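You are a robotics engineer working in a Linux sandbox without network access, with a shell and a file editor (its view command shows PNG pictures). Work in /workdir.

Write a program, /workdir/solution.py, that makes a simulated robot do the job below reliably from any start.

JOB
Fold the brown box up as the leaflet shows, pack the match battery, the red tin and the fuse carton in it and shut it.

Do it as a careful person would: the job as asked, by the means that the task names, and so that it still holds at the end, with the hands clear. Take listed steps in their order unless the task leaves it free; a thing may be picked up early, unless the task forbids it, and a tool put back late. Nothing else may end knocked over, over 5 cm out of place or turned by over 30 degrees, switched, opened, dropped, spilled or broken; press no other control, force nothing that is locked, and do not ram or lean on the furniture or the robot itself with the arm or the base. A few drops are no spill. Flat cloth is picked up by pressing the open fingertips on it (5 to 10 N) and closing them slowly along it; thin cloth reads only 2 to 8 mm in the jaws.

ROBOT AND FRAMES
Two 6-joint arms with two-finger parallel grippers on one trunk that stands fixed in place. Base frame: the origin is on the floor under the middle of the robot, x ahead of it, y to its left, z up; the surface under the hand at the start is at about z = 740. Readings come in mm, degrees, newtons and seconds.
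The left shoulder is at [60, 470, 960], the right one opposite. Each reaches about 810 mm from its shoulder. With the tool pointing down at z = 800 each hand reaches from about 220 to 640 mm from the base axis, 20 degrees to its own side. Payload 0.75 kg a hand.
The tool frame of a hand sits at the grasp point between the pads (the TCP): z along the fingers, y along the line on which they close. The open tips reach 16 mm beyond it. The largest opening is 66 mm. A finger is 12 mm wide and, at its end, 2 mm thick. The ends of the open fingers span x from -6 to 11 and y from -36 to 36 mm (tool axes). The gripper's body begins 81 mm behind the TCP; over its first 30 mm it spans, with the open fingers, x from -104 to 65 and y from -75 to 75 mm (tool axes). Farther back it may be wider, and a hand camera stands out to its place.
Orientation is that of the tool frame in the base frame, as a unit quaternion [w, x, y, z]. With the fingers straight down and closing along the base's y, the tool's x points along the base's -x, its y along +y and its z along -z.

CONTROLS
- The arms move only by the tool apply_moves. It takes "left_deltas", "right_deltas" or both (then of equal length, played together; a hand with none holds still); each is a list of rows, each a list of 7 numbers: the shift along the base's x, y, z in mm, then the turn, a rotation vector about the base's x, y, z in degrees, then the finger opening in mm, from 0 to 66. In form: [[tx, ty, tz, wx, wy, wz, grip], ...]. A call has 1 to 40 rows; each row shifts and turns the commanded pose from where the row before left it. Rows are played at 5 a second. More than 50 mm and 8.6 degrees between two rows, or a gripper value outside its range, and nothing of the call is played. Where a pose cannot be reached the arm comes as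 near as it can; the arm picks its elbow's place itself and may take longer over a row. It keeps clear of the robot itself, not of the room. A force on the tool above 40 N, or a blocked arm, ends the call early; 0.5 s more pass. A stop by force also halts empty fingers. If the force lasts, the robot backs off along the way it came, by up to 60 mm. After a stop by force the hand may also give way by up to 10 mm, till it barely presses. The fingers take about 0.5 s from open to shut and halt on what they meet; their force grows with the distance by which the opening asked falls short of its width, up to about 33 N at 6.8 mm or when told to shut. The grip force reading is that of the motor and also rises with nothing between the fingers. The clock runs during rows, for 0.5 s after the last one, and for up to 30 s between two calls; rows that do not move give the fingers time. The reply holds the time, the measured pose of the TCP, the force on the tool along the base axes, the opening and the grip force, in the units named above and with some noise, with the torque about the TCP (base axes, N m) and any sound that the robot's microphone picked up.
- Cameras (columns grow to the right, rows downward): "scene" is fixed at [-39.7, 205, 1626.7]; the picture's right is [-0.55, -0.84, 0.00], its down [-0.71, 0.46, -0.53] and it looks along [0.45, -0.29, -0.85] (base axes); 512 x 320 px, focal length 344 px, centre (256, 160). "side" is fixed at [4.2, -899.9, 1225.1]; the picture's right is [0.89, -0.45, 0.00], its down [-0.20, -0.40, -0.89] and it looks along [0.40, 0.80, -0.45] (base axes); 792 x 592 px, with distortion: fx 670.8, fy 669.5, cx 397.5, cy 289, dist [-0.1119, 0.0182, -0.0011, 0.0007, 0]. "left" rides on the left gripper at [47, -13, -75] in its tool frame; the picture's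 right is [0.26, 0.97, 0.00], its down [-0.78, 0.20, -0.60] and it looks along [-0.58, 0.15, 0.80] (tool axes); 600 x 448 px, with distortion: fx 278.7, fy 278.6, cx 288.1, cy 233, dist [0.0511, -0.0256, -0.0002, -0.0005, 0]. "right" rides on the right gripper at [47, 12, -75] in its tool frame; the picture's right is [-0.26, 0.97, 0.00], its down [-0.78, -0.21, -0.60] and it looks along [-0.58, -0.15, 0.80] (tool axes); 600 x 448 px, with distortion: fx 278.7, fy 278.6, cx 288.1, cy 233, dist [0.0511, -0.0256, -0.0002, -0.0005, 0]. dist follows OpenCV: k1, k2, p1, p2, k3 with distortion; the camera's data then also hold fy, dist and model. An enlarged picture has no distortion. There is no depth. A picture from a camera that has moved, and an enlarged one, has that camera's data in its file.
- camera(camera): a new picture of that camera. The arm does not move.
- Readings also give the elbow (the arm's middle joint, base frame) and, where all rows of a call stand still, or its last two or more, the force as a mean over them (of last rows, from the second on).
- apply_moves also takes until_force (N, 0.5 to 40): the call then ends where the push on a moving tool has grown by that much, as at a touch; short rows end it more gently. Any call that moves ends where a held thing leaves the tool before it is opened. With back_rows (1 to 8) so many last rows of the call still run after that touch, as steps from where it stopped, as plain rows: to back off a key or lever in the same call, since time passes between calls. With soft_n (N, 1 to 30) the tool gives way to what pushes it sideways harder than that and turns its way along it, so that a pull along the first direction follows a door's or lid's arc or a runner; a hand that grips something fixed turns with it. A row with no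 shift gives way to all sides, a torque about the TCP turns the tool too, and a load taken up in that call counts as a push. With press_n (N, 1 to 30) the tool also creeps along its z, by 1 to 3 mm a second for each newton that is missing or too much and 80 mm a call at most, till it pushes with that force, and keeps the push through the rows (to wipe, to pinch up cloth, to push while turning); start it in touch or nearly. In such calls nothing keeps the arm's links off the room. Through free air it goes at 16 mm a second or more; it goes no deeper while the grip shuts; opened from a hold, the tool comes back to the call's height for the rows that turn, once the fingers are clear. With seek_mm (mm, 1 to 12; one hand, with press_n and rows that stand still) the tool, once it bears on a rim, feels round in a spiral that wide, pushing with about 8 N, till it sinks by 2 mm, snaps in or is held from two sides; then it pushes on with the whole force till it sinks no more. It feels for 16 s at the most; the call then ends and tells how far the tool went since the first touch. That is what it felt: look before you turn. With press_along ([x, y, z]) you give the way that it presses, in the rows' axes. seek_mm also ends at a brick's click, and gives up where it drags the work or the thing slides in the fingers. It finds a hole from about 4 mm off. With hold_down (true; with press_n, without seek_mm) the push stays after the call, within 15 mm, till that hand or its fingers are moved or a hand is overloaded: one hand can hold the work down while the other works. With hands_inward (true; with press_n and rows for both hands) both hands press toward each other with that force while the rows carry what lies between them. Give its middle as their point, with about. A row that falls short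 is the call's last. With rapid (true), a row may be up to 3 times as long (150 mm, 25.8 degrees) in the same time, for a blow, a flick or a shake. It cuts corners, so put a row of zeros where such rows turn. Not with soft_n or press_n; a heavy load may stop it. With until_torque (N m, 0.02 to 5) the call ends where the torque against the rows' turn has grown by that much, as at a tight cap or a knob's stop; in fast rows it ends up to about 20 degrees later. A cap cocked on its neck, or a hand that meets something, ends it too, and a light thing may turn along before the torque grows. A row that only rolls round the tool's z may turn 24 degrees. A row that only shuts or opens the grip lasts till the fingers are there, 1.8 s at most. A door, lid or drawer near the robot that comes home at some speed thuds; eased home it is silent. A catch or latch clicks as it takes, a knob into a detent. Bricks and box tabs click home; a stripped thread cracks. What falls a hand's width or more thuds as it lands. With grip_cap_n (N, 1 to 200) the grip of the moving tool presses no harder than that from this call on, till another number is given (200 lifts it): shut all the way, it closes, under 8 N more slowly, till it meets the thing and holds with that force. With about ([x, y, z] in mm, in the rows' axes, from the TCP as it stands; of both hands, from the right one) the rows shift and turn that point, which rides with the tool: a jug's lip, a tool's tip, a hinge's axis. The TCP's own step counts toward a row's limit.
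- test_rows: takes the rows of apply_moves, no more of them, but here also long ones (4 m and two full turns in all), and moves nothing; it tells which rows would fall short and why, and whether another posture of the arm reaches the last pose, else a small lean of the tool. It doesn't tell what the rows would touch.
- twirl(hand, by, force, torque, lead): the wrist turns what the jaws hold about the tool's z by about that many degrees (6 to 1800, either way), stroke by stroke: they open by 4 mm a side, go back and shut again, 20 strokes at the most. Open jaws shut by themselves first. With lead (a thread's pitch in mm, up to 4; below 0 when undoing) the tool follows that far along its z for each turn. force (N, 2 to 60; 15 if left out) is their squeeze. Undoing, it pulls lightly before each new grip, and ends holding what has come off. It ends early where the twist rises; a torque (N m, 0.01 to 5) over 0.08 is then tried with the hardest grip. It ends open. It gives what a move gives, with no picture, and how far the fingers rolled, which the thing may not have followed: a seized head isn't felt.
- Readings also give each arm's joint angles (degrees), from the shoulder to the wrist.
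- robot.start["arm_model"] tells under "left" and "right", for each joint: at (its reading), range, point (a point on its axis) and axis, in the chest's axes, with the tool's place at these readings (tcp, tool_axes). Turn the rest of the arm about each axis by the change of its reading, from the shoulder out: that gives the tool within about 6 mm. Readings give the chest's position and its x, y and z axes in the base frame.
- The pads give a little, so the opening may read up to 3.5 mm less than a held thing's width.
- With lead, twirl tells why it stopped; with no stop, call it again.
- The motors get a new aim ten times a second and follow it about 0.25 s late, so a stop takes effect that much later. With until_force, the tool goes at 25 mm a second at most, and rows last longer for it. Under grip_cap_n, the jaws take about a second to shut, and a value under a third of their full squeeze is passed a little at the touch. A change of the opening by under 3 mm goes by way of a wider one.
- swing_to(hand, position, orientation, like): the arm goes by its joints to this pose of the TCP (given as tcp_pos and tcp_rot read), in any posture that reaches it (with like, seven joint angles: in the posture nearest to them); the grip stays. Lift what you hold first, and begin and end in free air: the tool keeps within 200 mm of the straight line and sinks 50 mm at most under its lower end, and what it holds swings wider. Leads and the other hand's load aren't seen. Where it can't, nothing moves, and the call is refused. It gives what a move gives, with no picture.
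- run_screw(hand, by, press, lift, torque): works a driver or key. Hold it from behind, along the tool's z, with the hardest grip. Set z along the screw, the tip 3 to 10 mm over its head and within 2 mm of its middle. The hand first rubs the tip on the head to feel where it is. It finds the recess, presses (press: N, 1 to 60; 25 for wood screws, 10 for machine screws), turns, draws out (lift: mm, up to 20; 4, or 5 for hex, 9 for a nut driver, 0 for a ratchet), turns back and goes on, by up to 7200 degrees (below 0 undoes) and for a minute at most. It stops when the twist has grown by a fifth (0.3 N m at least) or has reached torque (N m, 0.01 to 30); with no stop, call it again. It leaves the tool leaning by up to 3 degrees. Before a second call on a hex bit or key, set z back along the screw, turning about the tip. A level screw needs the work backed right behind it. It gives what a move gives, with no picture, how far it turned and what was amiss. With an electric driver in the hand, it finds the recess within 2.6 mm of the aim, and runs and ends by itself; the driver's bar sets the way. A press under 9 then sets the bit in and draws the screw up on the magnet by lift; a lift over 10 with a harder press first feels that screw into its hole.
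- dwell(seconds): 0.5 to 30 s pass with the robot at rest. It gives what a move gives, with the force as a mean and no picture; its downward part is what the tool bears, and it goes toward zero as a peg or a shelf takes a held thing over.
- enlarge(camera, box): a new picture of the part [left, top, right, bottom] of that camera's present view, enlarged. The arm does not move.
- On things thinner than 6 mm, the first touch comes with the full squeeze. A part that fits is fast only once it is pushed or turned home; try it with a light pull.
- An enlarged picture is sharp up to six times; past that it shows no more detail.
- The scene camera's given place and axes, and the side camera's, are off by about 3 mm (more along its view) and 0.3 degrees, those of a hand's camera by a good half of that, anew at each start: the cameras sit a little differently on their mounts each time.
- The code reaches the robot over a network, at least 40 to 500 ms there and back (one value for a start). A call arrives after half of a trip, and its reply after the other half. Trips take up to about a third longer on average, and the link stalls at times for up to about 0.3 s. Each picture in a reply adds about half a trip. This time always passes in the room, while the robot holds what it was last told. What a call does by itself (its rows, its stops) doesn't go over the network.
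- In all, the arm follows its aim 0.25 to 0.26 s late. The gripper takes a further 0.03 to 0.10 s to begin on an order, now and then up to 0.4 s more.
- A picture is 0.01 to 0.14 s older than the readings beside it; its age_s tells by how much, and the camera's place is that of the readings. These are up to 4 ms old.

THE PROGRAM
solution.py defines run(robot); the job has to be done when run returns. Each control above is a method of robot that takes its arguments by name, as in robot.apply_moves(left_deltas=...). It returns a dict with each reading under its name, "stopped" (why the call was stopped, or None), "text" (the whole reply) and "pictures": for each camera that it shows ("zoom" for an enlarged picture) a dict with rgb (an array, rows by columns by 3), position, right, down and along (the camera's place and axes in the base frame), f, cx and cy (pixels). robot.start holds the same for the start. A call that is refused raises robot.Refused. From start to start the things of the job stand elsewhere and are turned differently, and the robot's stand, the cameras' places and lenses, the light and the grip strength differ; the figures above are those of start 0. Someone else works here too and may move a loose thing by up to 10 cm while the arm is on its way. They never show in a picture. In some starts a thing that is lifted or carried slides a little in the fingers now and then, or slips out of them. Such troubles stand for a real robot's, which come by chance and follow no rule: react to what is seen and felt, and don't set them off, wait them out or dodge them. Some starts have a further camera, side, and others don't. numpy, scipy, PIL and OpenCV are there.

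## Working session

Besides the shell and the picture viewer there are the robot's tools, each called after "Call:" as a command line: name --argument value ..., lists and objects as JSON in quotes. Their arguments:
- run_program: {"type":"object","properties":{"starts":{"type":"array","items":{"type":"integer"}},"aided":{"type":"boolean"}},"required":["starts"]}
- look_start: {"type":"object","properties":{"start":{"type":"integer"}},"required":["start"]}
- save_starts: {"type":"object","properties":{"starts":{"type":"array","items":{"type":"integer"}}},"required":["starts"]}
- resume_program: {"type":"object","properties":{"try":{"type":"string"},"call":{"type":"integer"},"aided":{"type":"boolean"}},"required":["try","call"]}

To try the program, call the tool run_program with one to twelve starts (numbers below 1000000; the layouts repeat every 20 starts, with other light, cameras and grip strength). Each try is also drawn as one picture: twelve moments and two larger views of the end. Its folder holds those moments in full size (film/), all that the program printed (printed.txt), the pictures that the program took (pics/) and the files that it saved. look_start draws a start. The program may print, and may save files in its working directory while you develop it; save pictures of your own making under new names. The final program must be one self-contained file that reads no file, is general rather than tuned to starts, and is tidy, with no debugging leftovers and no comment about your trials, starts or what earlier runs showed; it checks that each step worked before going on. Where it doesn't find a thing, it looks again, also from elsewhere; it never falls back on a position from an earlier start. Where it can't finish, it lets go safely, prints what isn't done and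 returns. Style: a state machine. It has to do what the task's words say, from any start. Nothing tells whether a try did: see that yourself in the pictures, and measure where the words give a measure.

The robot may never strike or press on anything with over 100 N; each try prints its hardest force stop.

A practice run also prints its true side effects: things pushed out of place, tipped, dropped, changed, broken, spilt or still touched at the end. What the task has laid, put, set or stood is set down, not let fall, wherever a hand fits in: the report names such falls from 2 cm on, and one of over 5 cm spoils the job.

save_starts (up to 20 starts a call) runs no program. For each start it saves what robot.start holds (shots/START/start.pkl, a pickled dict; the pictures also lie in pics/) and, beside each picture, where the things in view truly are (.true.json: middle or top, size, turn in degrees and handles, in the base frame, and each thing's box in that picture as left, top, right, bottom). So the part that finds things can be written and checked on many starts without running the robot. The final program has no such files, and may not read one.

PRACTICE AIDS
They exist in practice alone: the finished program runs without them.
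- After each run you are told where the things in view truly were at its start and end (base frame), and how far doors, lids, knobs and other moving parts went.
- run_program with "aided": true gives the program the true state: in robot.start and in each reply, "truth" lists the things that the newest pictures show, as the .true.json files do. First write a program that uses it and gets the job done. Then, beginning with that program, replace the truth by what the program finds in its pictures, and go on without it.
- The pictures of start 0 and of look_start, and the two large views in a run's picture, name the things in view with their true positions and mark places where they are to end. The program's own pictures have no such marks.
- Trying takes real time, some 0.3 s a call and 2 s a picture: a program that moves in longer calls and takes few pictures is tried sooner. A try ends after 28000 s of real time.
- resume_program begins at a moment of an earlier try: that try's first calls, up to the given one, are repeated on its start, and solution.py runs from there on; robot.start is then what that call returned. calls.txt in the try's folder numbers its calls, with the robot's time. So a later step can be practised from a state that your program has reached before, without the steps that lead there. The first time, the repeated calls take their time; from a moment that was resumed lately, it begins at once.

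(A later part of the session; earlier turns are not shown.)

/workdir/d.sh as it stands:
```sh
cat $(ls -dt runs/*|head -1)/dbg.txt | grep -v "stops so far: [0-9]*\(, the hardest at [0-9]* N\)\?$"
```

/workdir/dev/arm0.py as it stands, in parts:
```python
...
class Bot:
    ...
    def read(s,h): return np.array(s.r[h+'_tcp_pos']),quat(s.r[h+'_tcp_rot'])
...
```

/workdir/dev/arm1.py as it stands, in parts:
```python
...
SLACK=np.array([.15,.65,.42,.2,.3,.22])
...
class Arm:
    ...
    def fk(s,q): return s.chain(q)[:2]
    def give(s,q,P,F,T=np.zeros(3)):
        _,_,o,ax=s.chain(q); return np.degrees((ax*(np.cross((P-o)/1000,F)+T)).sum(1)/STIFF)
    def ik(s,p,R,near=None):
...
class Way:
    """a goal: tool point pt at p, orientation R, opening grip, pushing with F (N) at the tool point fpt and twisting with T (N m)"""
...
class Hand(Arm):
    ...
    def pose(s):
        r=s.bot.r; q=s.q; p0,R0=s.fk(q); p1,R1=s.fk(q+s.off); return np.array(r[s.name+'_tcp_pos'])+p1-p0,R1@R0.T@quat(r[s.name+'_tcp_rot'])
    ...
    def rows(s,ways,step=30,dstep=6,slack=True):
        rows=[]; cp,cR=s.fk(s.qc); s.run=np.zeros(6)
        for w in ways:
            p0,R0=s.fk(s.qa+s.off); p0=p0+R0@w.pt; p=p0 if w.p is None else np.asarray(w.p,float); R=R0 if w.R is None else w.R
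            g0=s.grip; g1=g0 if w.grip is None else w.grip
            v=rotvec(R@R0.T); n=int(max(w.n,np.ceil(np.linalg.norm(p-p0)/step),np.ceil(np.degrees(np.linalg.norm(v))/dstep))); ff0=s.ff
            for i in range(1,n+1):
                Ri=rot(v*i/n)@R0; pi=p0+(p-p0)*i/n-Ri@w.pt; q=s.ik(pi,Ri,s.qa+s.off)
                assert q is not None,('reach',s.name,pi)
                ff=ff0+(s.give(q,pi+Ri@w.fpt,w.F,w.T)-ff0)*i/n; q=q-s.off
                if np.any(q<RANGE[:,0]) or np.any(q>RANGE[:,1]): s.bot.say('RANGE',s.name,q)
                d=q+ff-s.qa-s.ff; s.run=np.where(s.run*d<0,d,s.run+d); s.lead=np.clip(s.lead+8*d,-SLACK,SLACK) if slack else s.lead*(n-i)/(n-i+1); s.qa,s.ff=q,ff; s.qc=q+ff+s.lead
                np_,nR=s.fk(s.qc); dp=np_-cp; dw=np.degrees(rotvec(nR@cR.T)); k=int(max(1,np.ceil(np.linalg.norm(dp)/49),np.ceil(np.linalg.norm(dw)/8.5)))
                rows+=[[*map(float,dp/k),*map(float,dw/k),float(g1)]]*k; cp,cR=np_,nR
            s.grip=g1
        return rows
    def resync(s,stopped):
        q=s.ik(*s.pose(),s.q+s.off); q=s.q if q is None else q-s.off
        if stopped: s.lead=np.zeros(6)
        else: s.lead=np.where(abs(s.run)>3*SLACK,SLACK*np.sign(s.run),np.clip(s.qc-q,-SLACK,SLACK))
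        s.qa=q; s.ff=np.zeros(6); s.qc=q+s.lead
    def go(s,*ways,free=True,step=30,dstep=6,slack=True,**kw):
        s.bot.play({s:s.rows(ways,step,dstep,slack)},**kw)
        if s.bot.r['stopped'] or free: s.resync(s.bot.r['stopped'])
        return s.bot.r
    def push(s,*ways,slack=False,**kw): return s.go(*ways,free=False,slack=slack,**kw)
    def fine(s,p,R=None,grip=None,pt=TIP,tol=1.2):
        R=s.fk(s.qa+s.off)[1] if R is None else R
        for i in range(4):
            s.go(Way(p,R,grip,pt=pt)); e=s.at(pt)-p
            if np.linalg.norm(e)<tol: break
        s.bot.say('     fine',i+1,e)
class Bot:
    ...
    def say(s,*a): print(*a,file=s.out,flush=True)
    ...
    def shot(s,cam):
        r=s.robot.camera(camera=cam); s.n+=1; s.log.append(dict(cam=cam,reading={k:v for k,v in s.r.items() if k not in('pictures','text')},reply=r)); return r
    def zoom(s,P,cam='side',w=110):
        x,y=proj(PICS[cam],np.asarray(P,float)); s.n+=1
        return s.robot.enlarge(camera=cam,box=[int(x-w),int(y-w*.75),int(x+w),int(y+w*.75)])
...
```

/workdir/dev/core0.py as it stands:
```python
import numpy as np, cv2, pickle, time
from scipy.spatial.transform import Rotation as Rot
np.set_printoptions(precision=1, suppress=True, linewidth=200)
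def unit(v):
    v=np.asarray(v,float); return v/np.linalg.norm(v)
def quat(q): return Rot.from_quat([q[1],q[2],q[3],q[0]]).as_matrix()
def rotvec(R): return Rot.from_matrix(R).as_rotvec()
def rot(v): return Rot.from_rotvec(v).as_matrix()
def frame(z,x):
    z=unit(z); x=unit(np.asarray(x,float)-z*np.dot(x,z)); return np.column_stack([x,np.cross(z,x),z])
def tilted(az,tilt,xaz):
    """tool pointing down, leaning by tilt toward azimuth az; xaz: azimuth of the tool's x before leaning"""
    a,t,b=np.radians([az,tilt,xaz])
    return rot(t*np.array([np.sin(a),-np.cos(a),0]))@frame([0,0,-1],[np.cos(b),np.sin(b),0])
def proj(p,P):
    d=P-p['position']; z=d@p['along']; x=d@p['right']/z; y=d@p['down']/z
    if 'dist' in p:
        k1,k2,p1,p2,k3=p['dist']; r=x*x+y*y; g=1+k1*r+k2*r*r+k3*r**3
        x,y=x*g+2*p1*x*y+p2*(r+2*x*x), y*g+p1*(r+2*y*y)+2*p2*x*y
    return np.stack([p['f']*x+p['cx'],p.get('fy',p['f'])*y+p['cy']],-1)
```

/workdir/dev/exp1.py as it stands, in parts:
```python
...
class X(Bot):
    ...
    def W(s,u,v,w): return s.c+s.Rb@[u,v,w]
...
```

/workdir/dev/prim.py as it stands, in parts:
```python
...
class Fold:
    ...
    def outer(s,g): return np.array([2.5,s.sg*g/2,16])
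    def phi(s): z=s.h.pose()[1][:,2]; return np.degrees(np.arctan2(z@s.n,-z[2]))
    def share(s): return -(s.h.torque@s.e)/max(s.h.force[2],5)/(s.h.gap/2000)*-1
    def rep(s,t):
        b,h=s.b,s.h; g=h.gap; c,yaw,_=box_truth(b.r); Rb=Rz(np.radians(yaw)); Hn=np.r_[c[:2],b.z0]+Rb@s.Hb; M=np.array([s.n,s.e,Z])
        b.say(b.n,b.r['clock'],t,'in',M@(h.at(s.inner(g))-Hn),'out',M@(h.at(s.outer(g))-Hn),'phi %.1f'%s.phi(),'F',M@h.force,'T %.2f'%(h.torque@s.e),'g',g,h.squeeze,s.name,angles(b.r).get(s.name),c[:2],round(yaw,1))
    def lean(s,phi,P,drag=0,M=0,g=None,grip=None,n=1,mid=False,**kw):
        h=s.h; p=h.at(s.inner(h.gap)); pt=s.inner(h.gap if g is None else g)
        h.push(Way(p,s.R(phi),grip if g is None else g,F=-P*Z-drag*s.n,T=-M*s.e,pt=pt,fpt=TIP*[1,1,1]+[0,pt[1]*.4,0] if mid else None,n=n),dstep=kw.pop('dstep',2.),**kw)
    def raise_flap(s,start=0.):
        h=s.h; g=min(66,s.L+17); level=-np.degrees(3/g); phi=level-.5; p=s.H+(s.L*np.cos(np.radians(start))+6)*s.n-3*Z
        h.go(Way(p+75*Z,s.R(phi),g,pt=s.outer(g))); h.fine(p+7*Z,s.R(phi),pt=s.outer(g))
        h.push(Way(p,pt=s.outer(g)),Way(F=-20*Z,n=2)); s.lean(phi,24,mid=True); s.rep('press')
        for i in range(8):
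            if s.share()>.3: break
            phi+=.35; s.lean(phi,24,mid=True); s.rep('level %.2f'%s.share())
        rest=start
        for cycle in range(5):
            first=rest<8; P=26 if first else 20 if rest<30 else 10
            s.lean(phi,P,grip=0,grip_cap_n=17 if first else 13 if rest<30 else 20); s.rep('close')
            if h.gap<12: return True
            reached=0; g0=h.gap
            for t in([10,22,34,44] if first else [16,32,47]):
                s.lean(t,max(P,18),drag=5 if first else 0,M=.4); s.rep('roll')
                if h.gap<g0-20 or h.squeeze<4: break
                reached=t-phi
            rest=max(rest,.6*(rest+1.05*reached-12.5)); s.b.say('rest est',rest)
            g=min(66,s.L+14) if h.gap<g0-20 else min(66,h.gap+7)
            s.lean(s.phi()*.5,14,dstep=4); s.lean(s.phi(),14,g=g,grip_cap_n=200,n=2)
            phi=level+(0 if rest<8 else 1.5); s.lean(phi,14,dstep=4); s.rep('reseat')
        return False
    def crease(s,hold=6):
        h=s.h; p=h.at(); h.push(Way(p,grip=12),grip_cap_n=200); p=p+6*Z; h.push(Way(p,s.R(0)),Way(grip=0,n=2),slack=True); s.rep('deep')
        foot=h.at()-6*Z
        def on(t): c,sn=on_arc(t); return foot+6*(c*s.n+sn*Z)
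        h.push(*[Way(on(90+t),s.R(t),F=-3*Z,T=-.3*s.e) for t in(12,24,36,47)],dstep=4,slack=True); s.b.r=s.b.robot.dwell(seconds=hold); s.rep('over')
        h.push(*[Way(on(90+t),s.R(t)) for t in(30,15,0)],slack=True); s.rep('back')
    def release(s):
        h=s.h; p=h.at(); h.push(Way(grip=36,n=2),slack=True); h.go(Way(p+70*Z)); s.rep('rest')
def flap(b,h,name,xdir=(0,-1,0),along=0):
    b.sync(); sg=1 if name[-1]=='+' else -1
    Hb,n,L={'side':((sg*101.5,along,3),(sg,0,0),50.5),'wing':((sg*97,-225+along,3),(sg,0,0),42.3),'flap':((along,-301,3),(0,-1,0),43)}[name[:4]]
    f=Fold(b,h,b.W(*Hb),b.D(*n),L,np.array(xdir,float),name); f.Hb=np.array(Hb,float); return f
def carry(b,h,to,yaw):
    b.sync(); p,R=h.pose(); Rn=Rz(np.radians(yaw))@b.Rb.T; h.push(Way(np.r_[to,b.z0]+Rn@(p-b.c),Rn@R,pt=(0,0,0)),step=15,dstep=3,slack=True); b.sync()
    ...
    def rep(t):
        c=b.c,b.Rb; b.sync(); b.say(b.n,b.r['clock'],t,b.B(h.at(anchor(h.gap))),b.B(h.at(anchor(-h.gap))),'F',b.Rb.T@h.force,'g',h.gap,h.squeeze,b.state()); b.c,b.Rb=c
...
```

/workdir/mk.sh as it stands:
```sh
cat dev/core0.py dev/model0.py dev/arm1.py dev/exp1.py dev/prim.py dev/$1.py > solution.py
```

```bash
cd /workdir; sh d.sh | cut -c1-170
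```

```text
     fine 4 [-0.3 -0.9  0.3]
9 12.2 dragged [ 27.6 -21.1  58.9] F [-0.2 -0.7 -4.5] gap 66.1 0.0  | [ 326. -105.  741.] -9.0 0
     fine 2 [-0.6  0.   0.6]
14 20.1 press in [-12.1  -1.6  -0. ] out [55.2 -1.3 -3.3] phi -2.8 F [ 2.1  4.  17.2] T -0.46 g 65.4 0.1 side+ 0.1 [ 326. -105.] -9.0
15 21.0 level 0.15 in [-12.2  -1.6  -0.2] out [55.1 -1.4 -3.3] phi -2.7 F [ 2.4  4.7 18.7] T 0.09 g 65.4 0.0 side+ 0.1 [ 326. -105.] -9.0
16 21.8 level 1.23 in [-12.3  -1.6  -0.3] out [55.7 -1.4 -2.9] phi -2.2 F [ 4.8  6.2 18.8] T 0.77 g 66.1 0.0 side+ 0.1 [ 326. -105.] -9.0
17 23.1 close in [-12.1  -1.7  -0.4] out [49.  -1.5 -2.8] phi -2.2 F [-2.3  0.1 23.3] T 0.76 g 59.1 16.2 side+ 0.3 [ 327. -105.] -9.0
18 25.7 roll in [-12.   -1.4  -0.4] out [47.6 -1.2  9.7] phi 9.6 F [ 8.   5.2 19.3] T 0.78 g 58.4 15.4 side+ 14.3 [ 327. -105.] -9.0
19 28.5 roll in [-11.4  -1.5  -0.1] out [-0.9 -1.4  3.8] phi 20.4 F [-5.6 -0.9 16.7] T 0.23 g 9.2 0.1 side+ 3.0 [ 334. -105.] -10.0
rest est 0.31474277696553976
22 32.2 reseat in [-12.9  -2.3  -0.3] out [53.1 -2.2 -2.1] phi -1.6 F [-2.1 -2.6  9.4] T 0.10 g 64.0 0.1 side+ 3.0 [ 325. -107.] -9.0
23 33.5 close in [-12.2  -2.3  -0.2] out [49.5 -2.2 -2.4] phi -2.0 F [-1.3  0.5 20.6] T 0.58 g 59.8 16.5 side+ 3.0 [ 325. -107.] -9.0
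24 36.1 roll in [-12.1  -2.4  -0.2] out [48.  -2.2 10.2] phi 9.8 F [ 8.3  5.7 18.7] T 0.75 g 59.0 16.3 side+ 17.2 [ 325. -107.] -9.0
25 38.1 roll in [-2.3 -2.4 -0.4] out [37.1 -2.8 14.8] phi 21.1 F [ 4.4  2.7 16.5] T 0.23 g 40.2 0.0 side+ 8.3 [ 320. -107.] -9.0
rest est 0.6295884431448631
28 42.0 reseat in [-0.4 -2.1  1.3] out [48.4 -1.6 -0.3] phi -1.8 F [-5.9 -5.6 12.4] T -0.42 g 46.9 0.1 side+ 1.3 [ 322. -107.] -10.0
29 43.5 close in [27.6 -1.1 -0.1] out [48.2 -0.9 -0.6] phi -1.4 F [ 2.8  0.2 16.3] T -0.22 g 18.7 2.2 side+ 1.0 [ 314. -109.] -10.0
30 45.5 roll in [42.4 -1.5 -0.5] out [44.5 -1.5 -0.2] phi 9.4 F [ 7.9  4.6 16.6] T 0.04 g 0.1 6.9 side+ 1.0 [ 310. -109.] -10.0
31 47.5 roll in [42.6 -1.8 -0.9] out [44.6 -1.8 -0.1] phi 21.2 F [ 8.3  7.7 17.9] T -0.06 g 0.1 7.0 side+ 1.0 [ 309. -109.] -10.0
32 49.5 roll in [42.1 -1.  -1.1] out [43.9 -1.   0. ] phi 33.0 F [ 6.7  2.6 19.1] T -0.08 g 0.1 6.5 side+ 0.9 [ 309. -108.] -11.0
33 51.2 roll in [42.5 -0.9 -1.3] out [44.1 -1.   0.1] phi 43.0 F [ 6.9  5.2 18. ] T -0.08 g 0.1 6.1 side+ 0.9 [ 308. -108.] -11.0
rest est 22.23849584285246
36 56.1 reseat in [43.1 -2.2 -0.3] out [52.3 -2.2 -0.4] phi -0.6 F [-2.4 -3.2  9.8] T -0.12 g 7.2 0.0 side+ 0.9 [ 306. -109.] -10.0
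37 56.9 close in [46.3 -2.2 -0.3] out [48.3 -2.2 -0.4] phi -0.9 F [-1.5 -0.9 14.2] T -0.12 g 0.0 2.9 side+ 1.0 [ 306. -109.] -10.0
39 59.9 deep in [46.5 -1.5  2.2] out [48.6 -1.5  2.2] phi -0.2 F [ 7.5  7.5 -3. ] T 0.14 g 0.1 24.9 side+ 3.0 [ 306. -110.] -10.0
40 69.7 over in [46.2 -0.4 -1.1] out [47.7 -0.3  0.4] phi 47.7 F [0.9 1.3 5.1] T 0.06 g 0.1 24.9 side+ 1.3 [ 305. -110.] -11.0
41 72.2 back in [46.   0.8  2.6] out [48.1  0.8  2.6] phi 0.1 F [-5.1 -6.2  1.8] T -0.13 g 0.1 24.9 side+ 3.3 [ 306. -110.] -11.0
44 76.7 rest in [38.8 -1.6 63.9] out [76.   5.8 63.3] phi -0.9 F [ 1.5  0.3 -4.3] T -0.12 g 35.9 0.1 side+ 6.4 [ 376. -112.] -14.0
     fine 2 [ 0.5 -0.7  0.5]
   >> right hand out of reach, approached as far as the arm can: row 2 (row 2: the arm would meet the robot's body; short by 6.0 mm and 1.0 degrees)
49 83.2 press in [-11.   -2.6   2.6] out [57.  -2.9 -1. ] phi -3.0 F [1.1 5.5 1.2] T 0.08 g 66.1 0.1 side- 0.1 [ 376. -112.] -14.0
   >> right hand out of reach, approached as far as the arm can: row 1 (row 1: the arm would meet the robot's body; short by 4.0 mm and 1.0 degrees)
50 84.5 close in [13.6 -1.7  1.7] out [52.7 -1.7 -0.3] phi -3.0 F [-0.4  4.8  2.2] T 0.12 g 37.1 0.2 side- -0.0 [ 385. -115.] -15.0
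51 86.6 roll in [22.  -0.8  3.9] out [24.2 -0.8  4.2] phi 8.5 F [2.5 6.8 1.7] T 0.12 g 0.2 0.0 side- -0.0 [ 391. -118.] -15.0
rest est 0.0
54 90.4 reseat in [  2.7 -15.4   4.6] out [ 69.1 -15.    1. ] phi -3.1 F [1.5 4.3 1.2] T -0.05 g 64.5 0.0 side- 0.1 [ 387. -114.] -15.0
55 91.5 close in [ 11.5 -13.4   0.8] out [ 53.1 -13.4  -0.9] phi -2.3 F [1.5 4.6 1.8] T 0.04 g 39.6 0.1 side- 0.0 [ 384. -112.] -15.0
56 93.5 roll in [ 20.8 -12.5   1.8] out [ 23.  -12.5   2.1] phi 8.2 F [2.6 6.6 2.6] T 0.09 g 0.2 26.0 side- -0.0 [ 390. -115.] -15.0
rest est 0.0
59 96.6 reseat in [ 14.5 -21.8   4.1] out [ 81.3 -21.4   1. ] phi -2.7 F [0.1 2.4 0.4] T -0.08 g 64.9 0.1 side- -0.0 [ 399. -114.] -17.0
60 98.0 close in [ 21.9 -22.1   0.8] out [ 58.7 -22.2  -1. ] phi -2.8 F [0.6 6.8 4. ] T 0.07 g 34.9 0.7 side- -0.0 [ 395. -112.] -16.0
61 100.0 roll in [ 23.2 -18.2   1.6] out [ 25.2 -18.2   1.9] phi 8.4 F [2.4 7.4 1.2] T 0.14 g 0.0 9.8 side- -0.0 [ 397. -113.] -16.0
rest est 0.0
64 103.1 reseat in [ 22.  -29.9   5.3] out [ 88.8 -29.3   2. ] phi -2.8 F [1.4 5.1 2.7] T -0.07 g 64.8 0.0 side- 0.0 [ 410. -114.] -18.0
65 104.4 close in [ 31.6 -29.2   0.5] out [ 68.8 -29.2  -0.9] phi -2.2 F [0.4 4.2 4.2] T -0.06 g 35.2 0.0 side- -0.0 [ 407. -112.] -17.0
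66 106.5 roll in [ 35.  -27.8   0.5] out [ 37.  -27.8   0.7] phi 8.0 F [3.5 7.3 4.6] T 0.08 g 0.0 22.7 side- -0.0 [ 406. -112.] -17.0
rest est 0.0
69 109.6 reseat in [ 31.9 -34.3   4.8] out [ 98.5 -33.9   1.6] phi -2.7 F [0.9 6.2 1.7] T -0.07 g 64.6 0.1 side- -0.0 [ 419. -108.] -19.0
70 110.9 close in [ 34.9 -33.3   0.7] out [ 81.4 -33.3  -1.5] phi -2.7 F [1.  5.2 5.8] T 0.13 g 44.6 0.3 side- -0.0 [ 415. -105.] -19.0
71 112.9 roll in [ 34.9 -32.4   0.2] out [ 37.2 -32.4   0.5] phi 8.7 F [3.5 8.7 6. ] T 0.02 g 0.3 22.7 side- -0.0 [ 407. -101.] -18.0
rest est 0.0
74 116.0 reseat in [ 28.5 -39.6   2.3] out [ 95.3 -39.3  -1. ] phi -2.8 F [1.1 7.5 2.9] T -0.03 g 64.8 0.1 side- -0.0 [422. -96.] -19.0
```

```bash
cd /workdir; python3 - <<'EOF'
s=open('dev/arm1.py').read()
a=s.index("    def resync(s,stopped):"); b=s.index("    def go(s,")
s=s[:a]+'''    def measured(s):
        q=s.ik(*s.pose(),s.q+s.off); return s.q if q is None else q-s.off
    def strain(s): return s.give(s.q,s.fk(s.q)[0],-s.force,-s.torque)
    def resync(s,stopped):
        q=s.measured(); guess=np.where(abs(s.run)>3*SLACK,SLACK*np.sign(s.run),np.clip(s.qc-q,-SLACK,SLACK))
        s.lead=s.strain() if stopped else guess+[.3,1,1,.5,1,.3]*(s.strain()-guess)
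        s.qa=q; s.ff=np.zeros(6); s.qc=q+s.lead
    def bear(s,*ways,**kw):
        """rows for a tool that bears on something: the command is reckoned anew from the force"""
        s.qa=s.measured(); s.ff=s.strain(); s.lead=np.zeros(6); s.qc=s.qa+s.ff; return s.push(*ways,**kw)
'''+s[b:]
s=s.replace("s.lead=np.clip(s.lead+8*d,-SLACK,SLACK) if slack","s.lead=np.clip(s.lead+8*d,np.minimum(-SLACK,s.lead*.7),np.maximum(SLACK,s.lead*.7)) if slack")
open('dev/arm1.py','w').write(s)
s=open('dev/prim.py').read()
s=s.replace("h.push(Way(p,s.R(phi),grip if g is None","h.bear(Way(p,s.R(phi),grip if g is None")
a=s.index("    def raise_flap"); b=s.index("    def crease")
s=s[:a]+'''    def land(s,start):
        h=s.h; reach=s.L*np.cos(np.radians(start)); g=min(66,reach+10); phi=-np.degrees(3/g)-.4; p=s.H+(reach+6)*s.n-3*Z
        h.go(Way(p+75*Z,s.R(phi),g,pt=s.outer(g))); h.fine(p+7*Z,s.R(phi),pt=s.outer(g))
        h.push(Way(p,pt=s.outer(g)),Way(F=-20*Z,n=2)); s.lean(phi,24,mid=True); s.rep('press')
        for i in range(8):
            if s.share()>.3: break
            phi+=.35; s.lean(phi,24,mid=True); s.rep('level %.2f'%s.share())
        return phi
    def raise_flap(s,rest=0.):
        h=s.h; level=s.land(rest)
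        for cycle in range(4):
            first=rest<8; P=27 if first else 22 if rest<30 else 10
            s.lean(level,P,grip=0,grip_cap_n=14 if rest<30 else 20); s.rep('close')
            if h.gap<12: return h.gap>.8
            g0=h.gap
            steps=[(5,14,6,1.5),(14,22,11,1),(22,22,11,1),(32,17,6,2),(44,15,3,2)] if first else [(24,14,3,2.5),(47,14,0,2.5)]
            for t,cap,drag,rate in steps:
                s.lean(t,max(P,18),drag=drag,M=.4,grip_cap_n=cap,dstep=rate); s.rep('roll')
                if h.gap<g0-12 or h.squeeze<4: return False
            rest=max(rest,.6*(rest+t-level-12.5)); s.b.say('rest est',rest); g=min(66,h.gap+7)
            s.lean(s.phi()*.55,14,dstep=4); s.lean(s.phi(),14,g=g,grip_cap_n=200,n=2)
            level=-1; s.lean(level,14,dstep=4); s.rep('reseat')
        return False
'''+s[b:]
open('dev/prim.py','w').write(s)
EOF
cat > dev/e14.py <<'EOF'
def run(robot):
    b=X(robot,15); h=b.R
    b.L.go(Way([300,400,1000],tilted(0,0,180))); drag(b,h,(330,-160),-6,(20,0))
    h.go(Way([300,-150,800],tilted(0,0,-90),66))
    p0,R0=h.fk(h.qc)
    for y in(-100,-350):
      for xaz in(-90,-105,0,-180):
        for z in(746,756,776):
            R=tilted(0,0,xaz); w=np.degrees(rotvec(R@R0.T))
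            rows=[[*map(float,np.array([250,y,z])-p0),*map(float,w),66.]]+[[-5.,0,0,0,0,0,66.]]*20
            t=robot.test_rows(right_deltas=rows)['text']; b.say(y,xaz,z,[l for l in t.split('\n') if 'row' in l][0][:130])
    f=flap(b,h,'side+')
    if not f.raise_flap(): return
    f.crease(); carry(b,h,(410,-150),0); f.release()
    f=flap(b,h,'side-')
    if not f.raise_flap(): return
    f.crease(); carry(b,h,(340,-130),0); f.release()
    b.shot('right'); b.zoom(b.W(0,0,30),w=130)
EOF
sh mk.sh e14
```

```text
(no output)
```

Call:
run_program --starts '[15]' --aided true

```text
start 15: the program ran to its end; ended at 37 s after 46 calls; force stops 0; side effects: spares box left side is still touched; picture: runs/030_start15/film.png
truly, at the start (base frame, mm): brown box middle [316.0, -6.0, 741.0], turned 174.0 degrees; match battery middle [346.0, 224.0, 749.0], turned -81.0 degrees; brown box inside top [316.0, -8.0, 743.0], turned 174.0 degrees; red tin middle [516.0, 372.0, 751.0], turned 127.0 degrees; fuse carton middle [517.0, 255.0, 750.0], turned 170.0 degrees; brown box right side middle [189.0, 7.0, 741.0], turned to 0.0 degrees (shut 90.0, open 0.0); brown box front wall middle [327.0, 106.0, 741.0], turned to -0.0 degrees (shut 90.0, open 0.0); brown box back wall middle [304.0, -118.0, 741.0], turned to -0.0 degrees (shut 90.0, open 0.0); brown box wall top middle [330.0, 134.0, 741.0], turned to -0.0 degrees (shut 90.0, open 0.0); brown box right front ear middle [201.0, 119.0, 741.0], turned to -0.0 degrees (shut 90.0, open 0.0); brown box right back ear middle [178.0, -104.0, 741.0], turned to 0.0 degrees (shut 90.0, open 0.0); brown box left side middle [442.0, -19.0, 741.0], turned to 0.0 degrees (shut 90.0, open 0.0); brown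 box inner wall middle [333.0, 163.0, 741.0], turned to -0.0 degrees (shut 90.0, open 0.0); brown box left front ear middle [453.0, 93.0, 741.0], turned to -0.0 degrees (shut 90.0, open 0.0); brown box left back ear middle [431.0, -130.0, 741.0], turned to 0.0 degrees (shut 90.0, open 0.0); brown box lid middle [294.0, -224.0, 741.0], turned to 0.0 degrees (shut 90.0, open 0.0)
truly, at the end (base frame, mm): brown box middle [311.0, -55.0, 742.0], turned 174.0 degrees; match battery middle [346.0, 224.0, 749.0], turned -81.0 degrees; brown box inside top [311.0, -57.0, 743.0], turned 174.0 degrees; red tin middle [516.0, 372.0, 751.0], turned 127.0 degrees; fuse carton middle [517.0, 255.0, 750.0], turned 170.0 degrees; brown box left side middle [438.0, -69.0, 743.0], turned to 3.0 degrees (shut 90.0, open 0.0); brown box left back ear middle [426.0, -180.0, 743.0], turned to 0.1 degrees (shut 90.0, open 0.0); brown box left front ear middle [450.0, 43.0, 743.0], turned to 0.1 degrees (shut 90.0, open 0.0); brown box back wall middle [300.0, -167.0, 742.0], turned to 0.1 degrees (shut 90.0, open 0.0); brown box front wall middle [323.0, 56.0, 742.0], turned to 0.4 degrees (shut 90.0, open 0.0); brown box wall top middle [326.0, 85.0, 742.0], turned to -0.0 degrees (shut 90.0, open 0.0); brown box inner wall middle [329.0, 113.0, 742.0], turned to -0.0 degrees (shut 90.0, open 0.0); brown box left lid wing middle [404.0, -289.0, 742.0], turned to 0.1 degrees (shut 90.0, open 0.0); brown box right side middle [185.0, -42.0, 742.0], turned to 0.1 degrees (shut 90.0, open 0.0); brown box lid middle [288.0, -273.0, 742.0], turned to -0.1 degrees (shut 90.0, open 0.0); brown box right back ear middle [173.0, -153.0, 742.0], turned to 0.1 degrees (shut 90.0, open 0.0)
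truly, parts that move: brown box right side turns from 90 (shut) to 0 (open) degrees: 0 at the start, 0 to 0.1 on the way, 0.1 at the end; brown box front wall turns from 90 (shut) to 0 (open) degrees: -0 at the start, -0 to 0.4 on the way, 0.4 at the end; brown box back wall turns from 90 (shut) to 0 (open) degrees: -0 at the start, -0 to 0.1 on the way, 0.1 at the end; brown box wall top turns from 90 (shut) to 0 (open) degrees: -0 at the start, -0 to -0 on the way, -0 at the end; brown box right front ear turns from 90 (shut) to 0 (open) degrees: -0 at the start, -0 to -0 on the way, 0 at the end; brown box right back ear turns from 90 (shut) to 0 (open) degrees: 0 at the start, 0 to 0.1 on the way, 0.1 at the end; brown box left side turns from 90 (shut) to 0 (open) degrees: 0 at the start, 0 to 17.5 on the way, 3 at the end; brown box inner wall turns from 90 (shut) to 0 (open) degrees: -0 at the start, -0 to -0 on the way, -0 at the end
```

```bash
cd /workdir; sh d.sh | cut -c1-170
```

```text
     fine 4 [1.4 3.5 1.5]
9 12.5 dragged [ 44.8 -86.   66.6] F [-0.4  0.1 -4.4] gap 65.9 0.0  | [322. -64. 741.] -8.0 0
-100 -90 746 right hand would fall short: row 2, 3, 4, 5, 6, 7, 8, 9, 10, 11, 12, 13, 14, 15, 16, 17, 18, 19, 20, 21 (row 2: the arm would meet
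-100 -90 756 right hand would fall short: row 5, 6, 7, 8, 9, 10, 11, 12, 13, 14, 15, 16, 17, 18, 19, 20, 21 (row 5: the arm would meet the robo
-100 -90 776 right hand would fall short: row 5, 6, 7, 8, 9, 10, 11, 12, 13, 14, 15, 16, 17, 18, 19, 20, 21 (row 5: the arm would meet the robo
-100 -105 746 right hand would fall short: row 2, 3, 4, 5, 6, 7, 8, 9, 10, 11, 12, 13, 14, 15, 16, 17, 18, 19, 20, 21 (row 2: the arm would meet
-100 -105 756 right hand would fall short: row 4, 5, 6, 7, 8, 9, 10, 11, 12, 13, 14, 15, 16, 17, 18, 19, 20, 21 (row 4: the arm would meet the r
-100 -105 776 right hand would fall short: row 4, 5, 6, 7, 8, 9, 10, 11, 12, 13, 14, 15, 16, 17, 18, 19, 20, 21 (row 4: the arm would meet the r
-100 0 746 right hand would fall short: row 12, 13, 14, 15, 16, 17, 18, 19, 20, 21 (row 12: the arm would meet the robot's body; short by 4.0
-100 0 756 right hand would fall short: row 12, 13, 14, 15, 16, 17, 18, 19, 20, 21 (row 12: the arm would meet the robot's body; short by 4.0
-100 0 776 right hand would fall short: row 13, 14, 15, 16, 17, 18, 19, 20, 21 (row 13: the arm would meet the robot's body; short by 7.0 mm 
-100 -180 746 right hand would fall short: row 4, 5, 6, 7, 8, 9, 10, 11, 12, 13, 14, 15, 16, 17, 18, 19, 20, 21 (row 4: the arm would meet the r
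-100 -180 756 right hand would fall short: row 11, 12, 13, 14, 15, 16, 17, 18, 19, 20, 21 (row 11: the arm would meet the robot's body; short by
-100 -180 776 right hand would fall short: row 11, 12, 13, 14, 15, 16, 17, 18, 19, 20, 21 (row 11: the arm would meet the robot's body; short by
-350 -90 746 right hand would fall short: row 1, 2, 3, 4, 5, 6, 7, 8, 9, 10, 11, 12, 13, 14, 15, 16, 17, 18, 19, 20, 21 (row 1: the arm would m
-350 -90 756 right hand would fall short: row 5, 6, 7, 8, 9, 10, 11, 12, 13, 14, 15, 16, 17, 18, 19, 20, 21 (row 5: the arm would meet the robo
-350 -90 776 right hand would fall short: row 5, 6, 7, 8, 9, 10, 11, 12, 13, 14, 15, 16, 17, 18, 19, 20, 21 (row 5: the arm would meet the robo
-350 -105 746 right hand would fall short: row 1, 2, 3, 4, 5, 6, 7, 8, 9, 10, 11, 12, 13, 14, 15, 16, 17, 18, 19, 20, 21 (row 1: the arm would m
-350 -105 756 right hand would fall short: row 4, 5, 6, 7, 8, 9, 10, 11, 12, 13, 14, 15, 16, 17, 18, 19, 20, 21 (row 4: the arm would meet the r
-350 -105 776 right hand would fall short: row 4, 5, 6, 7, 8, 9, 10, 11, 12, 13, 14, 15, 16, 17, 18, 19, 20, 21 (row 4: the arm would meet the r
-350 0 746 right hand would fall short: row 12, 13, 14, 15, 16, 17, 18, 19, 20, 21 (row 12: the arm would meet the robot's body; short by 4.0
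-350 0 756 right hand would fall short: row 12, 13, 14, 15, 16, 17, 18, 19, 20, 21 (row 12: the arm would meet the robot's body; short by 4.0
-350 0 776 right hand would fall short: row 13, 14, 15, 16, 17, 18, 19, 20, 21 (row 13: the arm would meet the robot's body; short by 7.0 mm 
-350 -180 746 right hand would fall short: row 4, 5, 6, 7, 8, 9, 10, 11, 12, 13, 14, 15, 16, 17, 18, 19, 20, 21 (row 4: the arm would meet the r
-350 -180 756 right hand would fall short: row 11, 12, 13, 14, 15, 16, 17, 18, 19, 20, 21 (row 11: the arm would meet the robot's body; short by
-350 -180 776 right hand would fall short: row 11, 12, 13, 14, 15, 16, 17, 18, 19, 20, 21 (row 11: the arm would meet the robot's body; short by
     fine 4 [4.4 2.9 5.5]
17 27.1 press in [-6.7 -2.7 -0.2] out [56.2 -2.8 -3.4] phi -2.9 F [-7.4 -7.6 20.4] T -0.64 g 60.9 0.1 side+ 0.1 [322. -64.] -8.0
18 28.0 level 0.34 in [-6.3 -2.7 -0.4] out [56.2 -2.9 -3.4] phi -2.8 F [ 0.8 -0.4 23.7] T 0.25 g 60.5 0.1 side+ 0.1 [322. -64.] -8.0
19 29.3 close in [-6.2 -2.8 -0.7] out [49.4 -2.7 -3.4] phi -2.8 F [-1.1  1.5 32.7] T 0.95 g 53.7 13.1 side+ 0.2 [323. -64.] -8.0
20 31.1 roll in [-6.4 -2.7 -0.3] out [49.  -2.5  3.2] phi 3.6 F [ 5.8  0.1 28. ] T 0.95 g 53.5 11.4 side+ 7.1 [323. -64.] -8.0
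21 34.0 roll in [-6.5 -2.7 -0. ] out [47.  -2.6 12.7] phi 13.4 F [12.6  4.3 23.4] T 0.74 g 53.0 17.7 side+ 17.5 [323. -64.] -8.0
22 36.5 roll in [ 0.2 -2.9 -0.2] out [13.8 -2.6  5. ] phi 21.1 F [ 3.9  1.9 19.7] T 0.01 g 12.6 0.1 side+ 3.0 [311. -55.] -6.0
```

```bash
cd /workdir; ls; ls dev my runs; cat mk.sh d.sh; wc -l dev/*.py
```

```text
d.sh
dev
mk.sh
my
pics
runs
sheet.py
shots
solution.py
start0
dev:
arm0.py
arm1.py
core0.py
e1.py
e10.py
e11.py
e12.py
e13.py
e14.py
e2.py
e3.py
e4.py
e5.py
e6.py
e7.py
e8.py
e9.py
exp.py
exp1.py
model0.py
prim.py

my:
a.png
cal.py
cal2.py
cal_004_start15.pkl
cal_004_start18.pkl
geo.py
kq.py
kq2.py
lay.py
leaf.png
outl.py
rect.png
rect.py
scenes_a.png
scenes_b.png
stiff.py
stiff2.py
stiff3.py
t.py
top.py

runs:
002_start0
003_start0
004_start15
004_start18
004_start9
005_start15
006_start15
007_start15
008_start15
009_start15
010_start15
011_start15
012_start15
013_start15
014_start15
015_start15
016_start15
017_start15
018_start15
019_start15
020_start15
021_start15
022_start15
023_start15
024_start15
025_start15
026_start15
027_start15
028_start15
029_start15
030_start15
cat dev/core0.py dev/model0.py dev/arm1.py dev/exp1.py dev/prim.py dev/$1.py > solution.py
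cat $(ls -dt runs/*|head -1)/dbg.txt | grep -v "stops so far: [0-9]*\(, the hardest at [0-9]* N\)\?$"
   86 dev/arm0.py
  109 dev/arm1.py
   20 dev/core0.py
   29 dev/e1.py
   19 dev/e10.py
   26 dev/e11.py
   26 dev/e12.py
   21 dev/e13.py
   18 dev/e14.py
   23 dev/e2.py
   25 dev/e3.py
   30 dev/e4.py
   26 dev/e5.py
   19 dev/e6.py
   34 dev/e7.py
   39 dev/e8.py
   26 dev/e9.py
   24 dev/exp.py
   19 dev/exp1.py
   25 dev/model0.py
   75 dev/prim.py
  719 total
```

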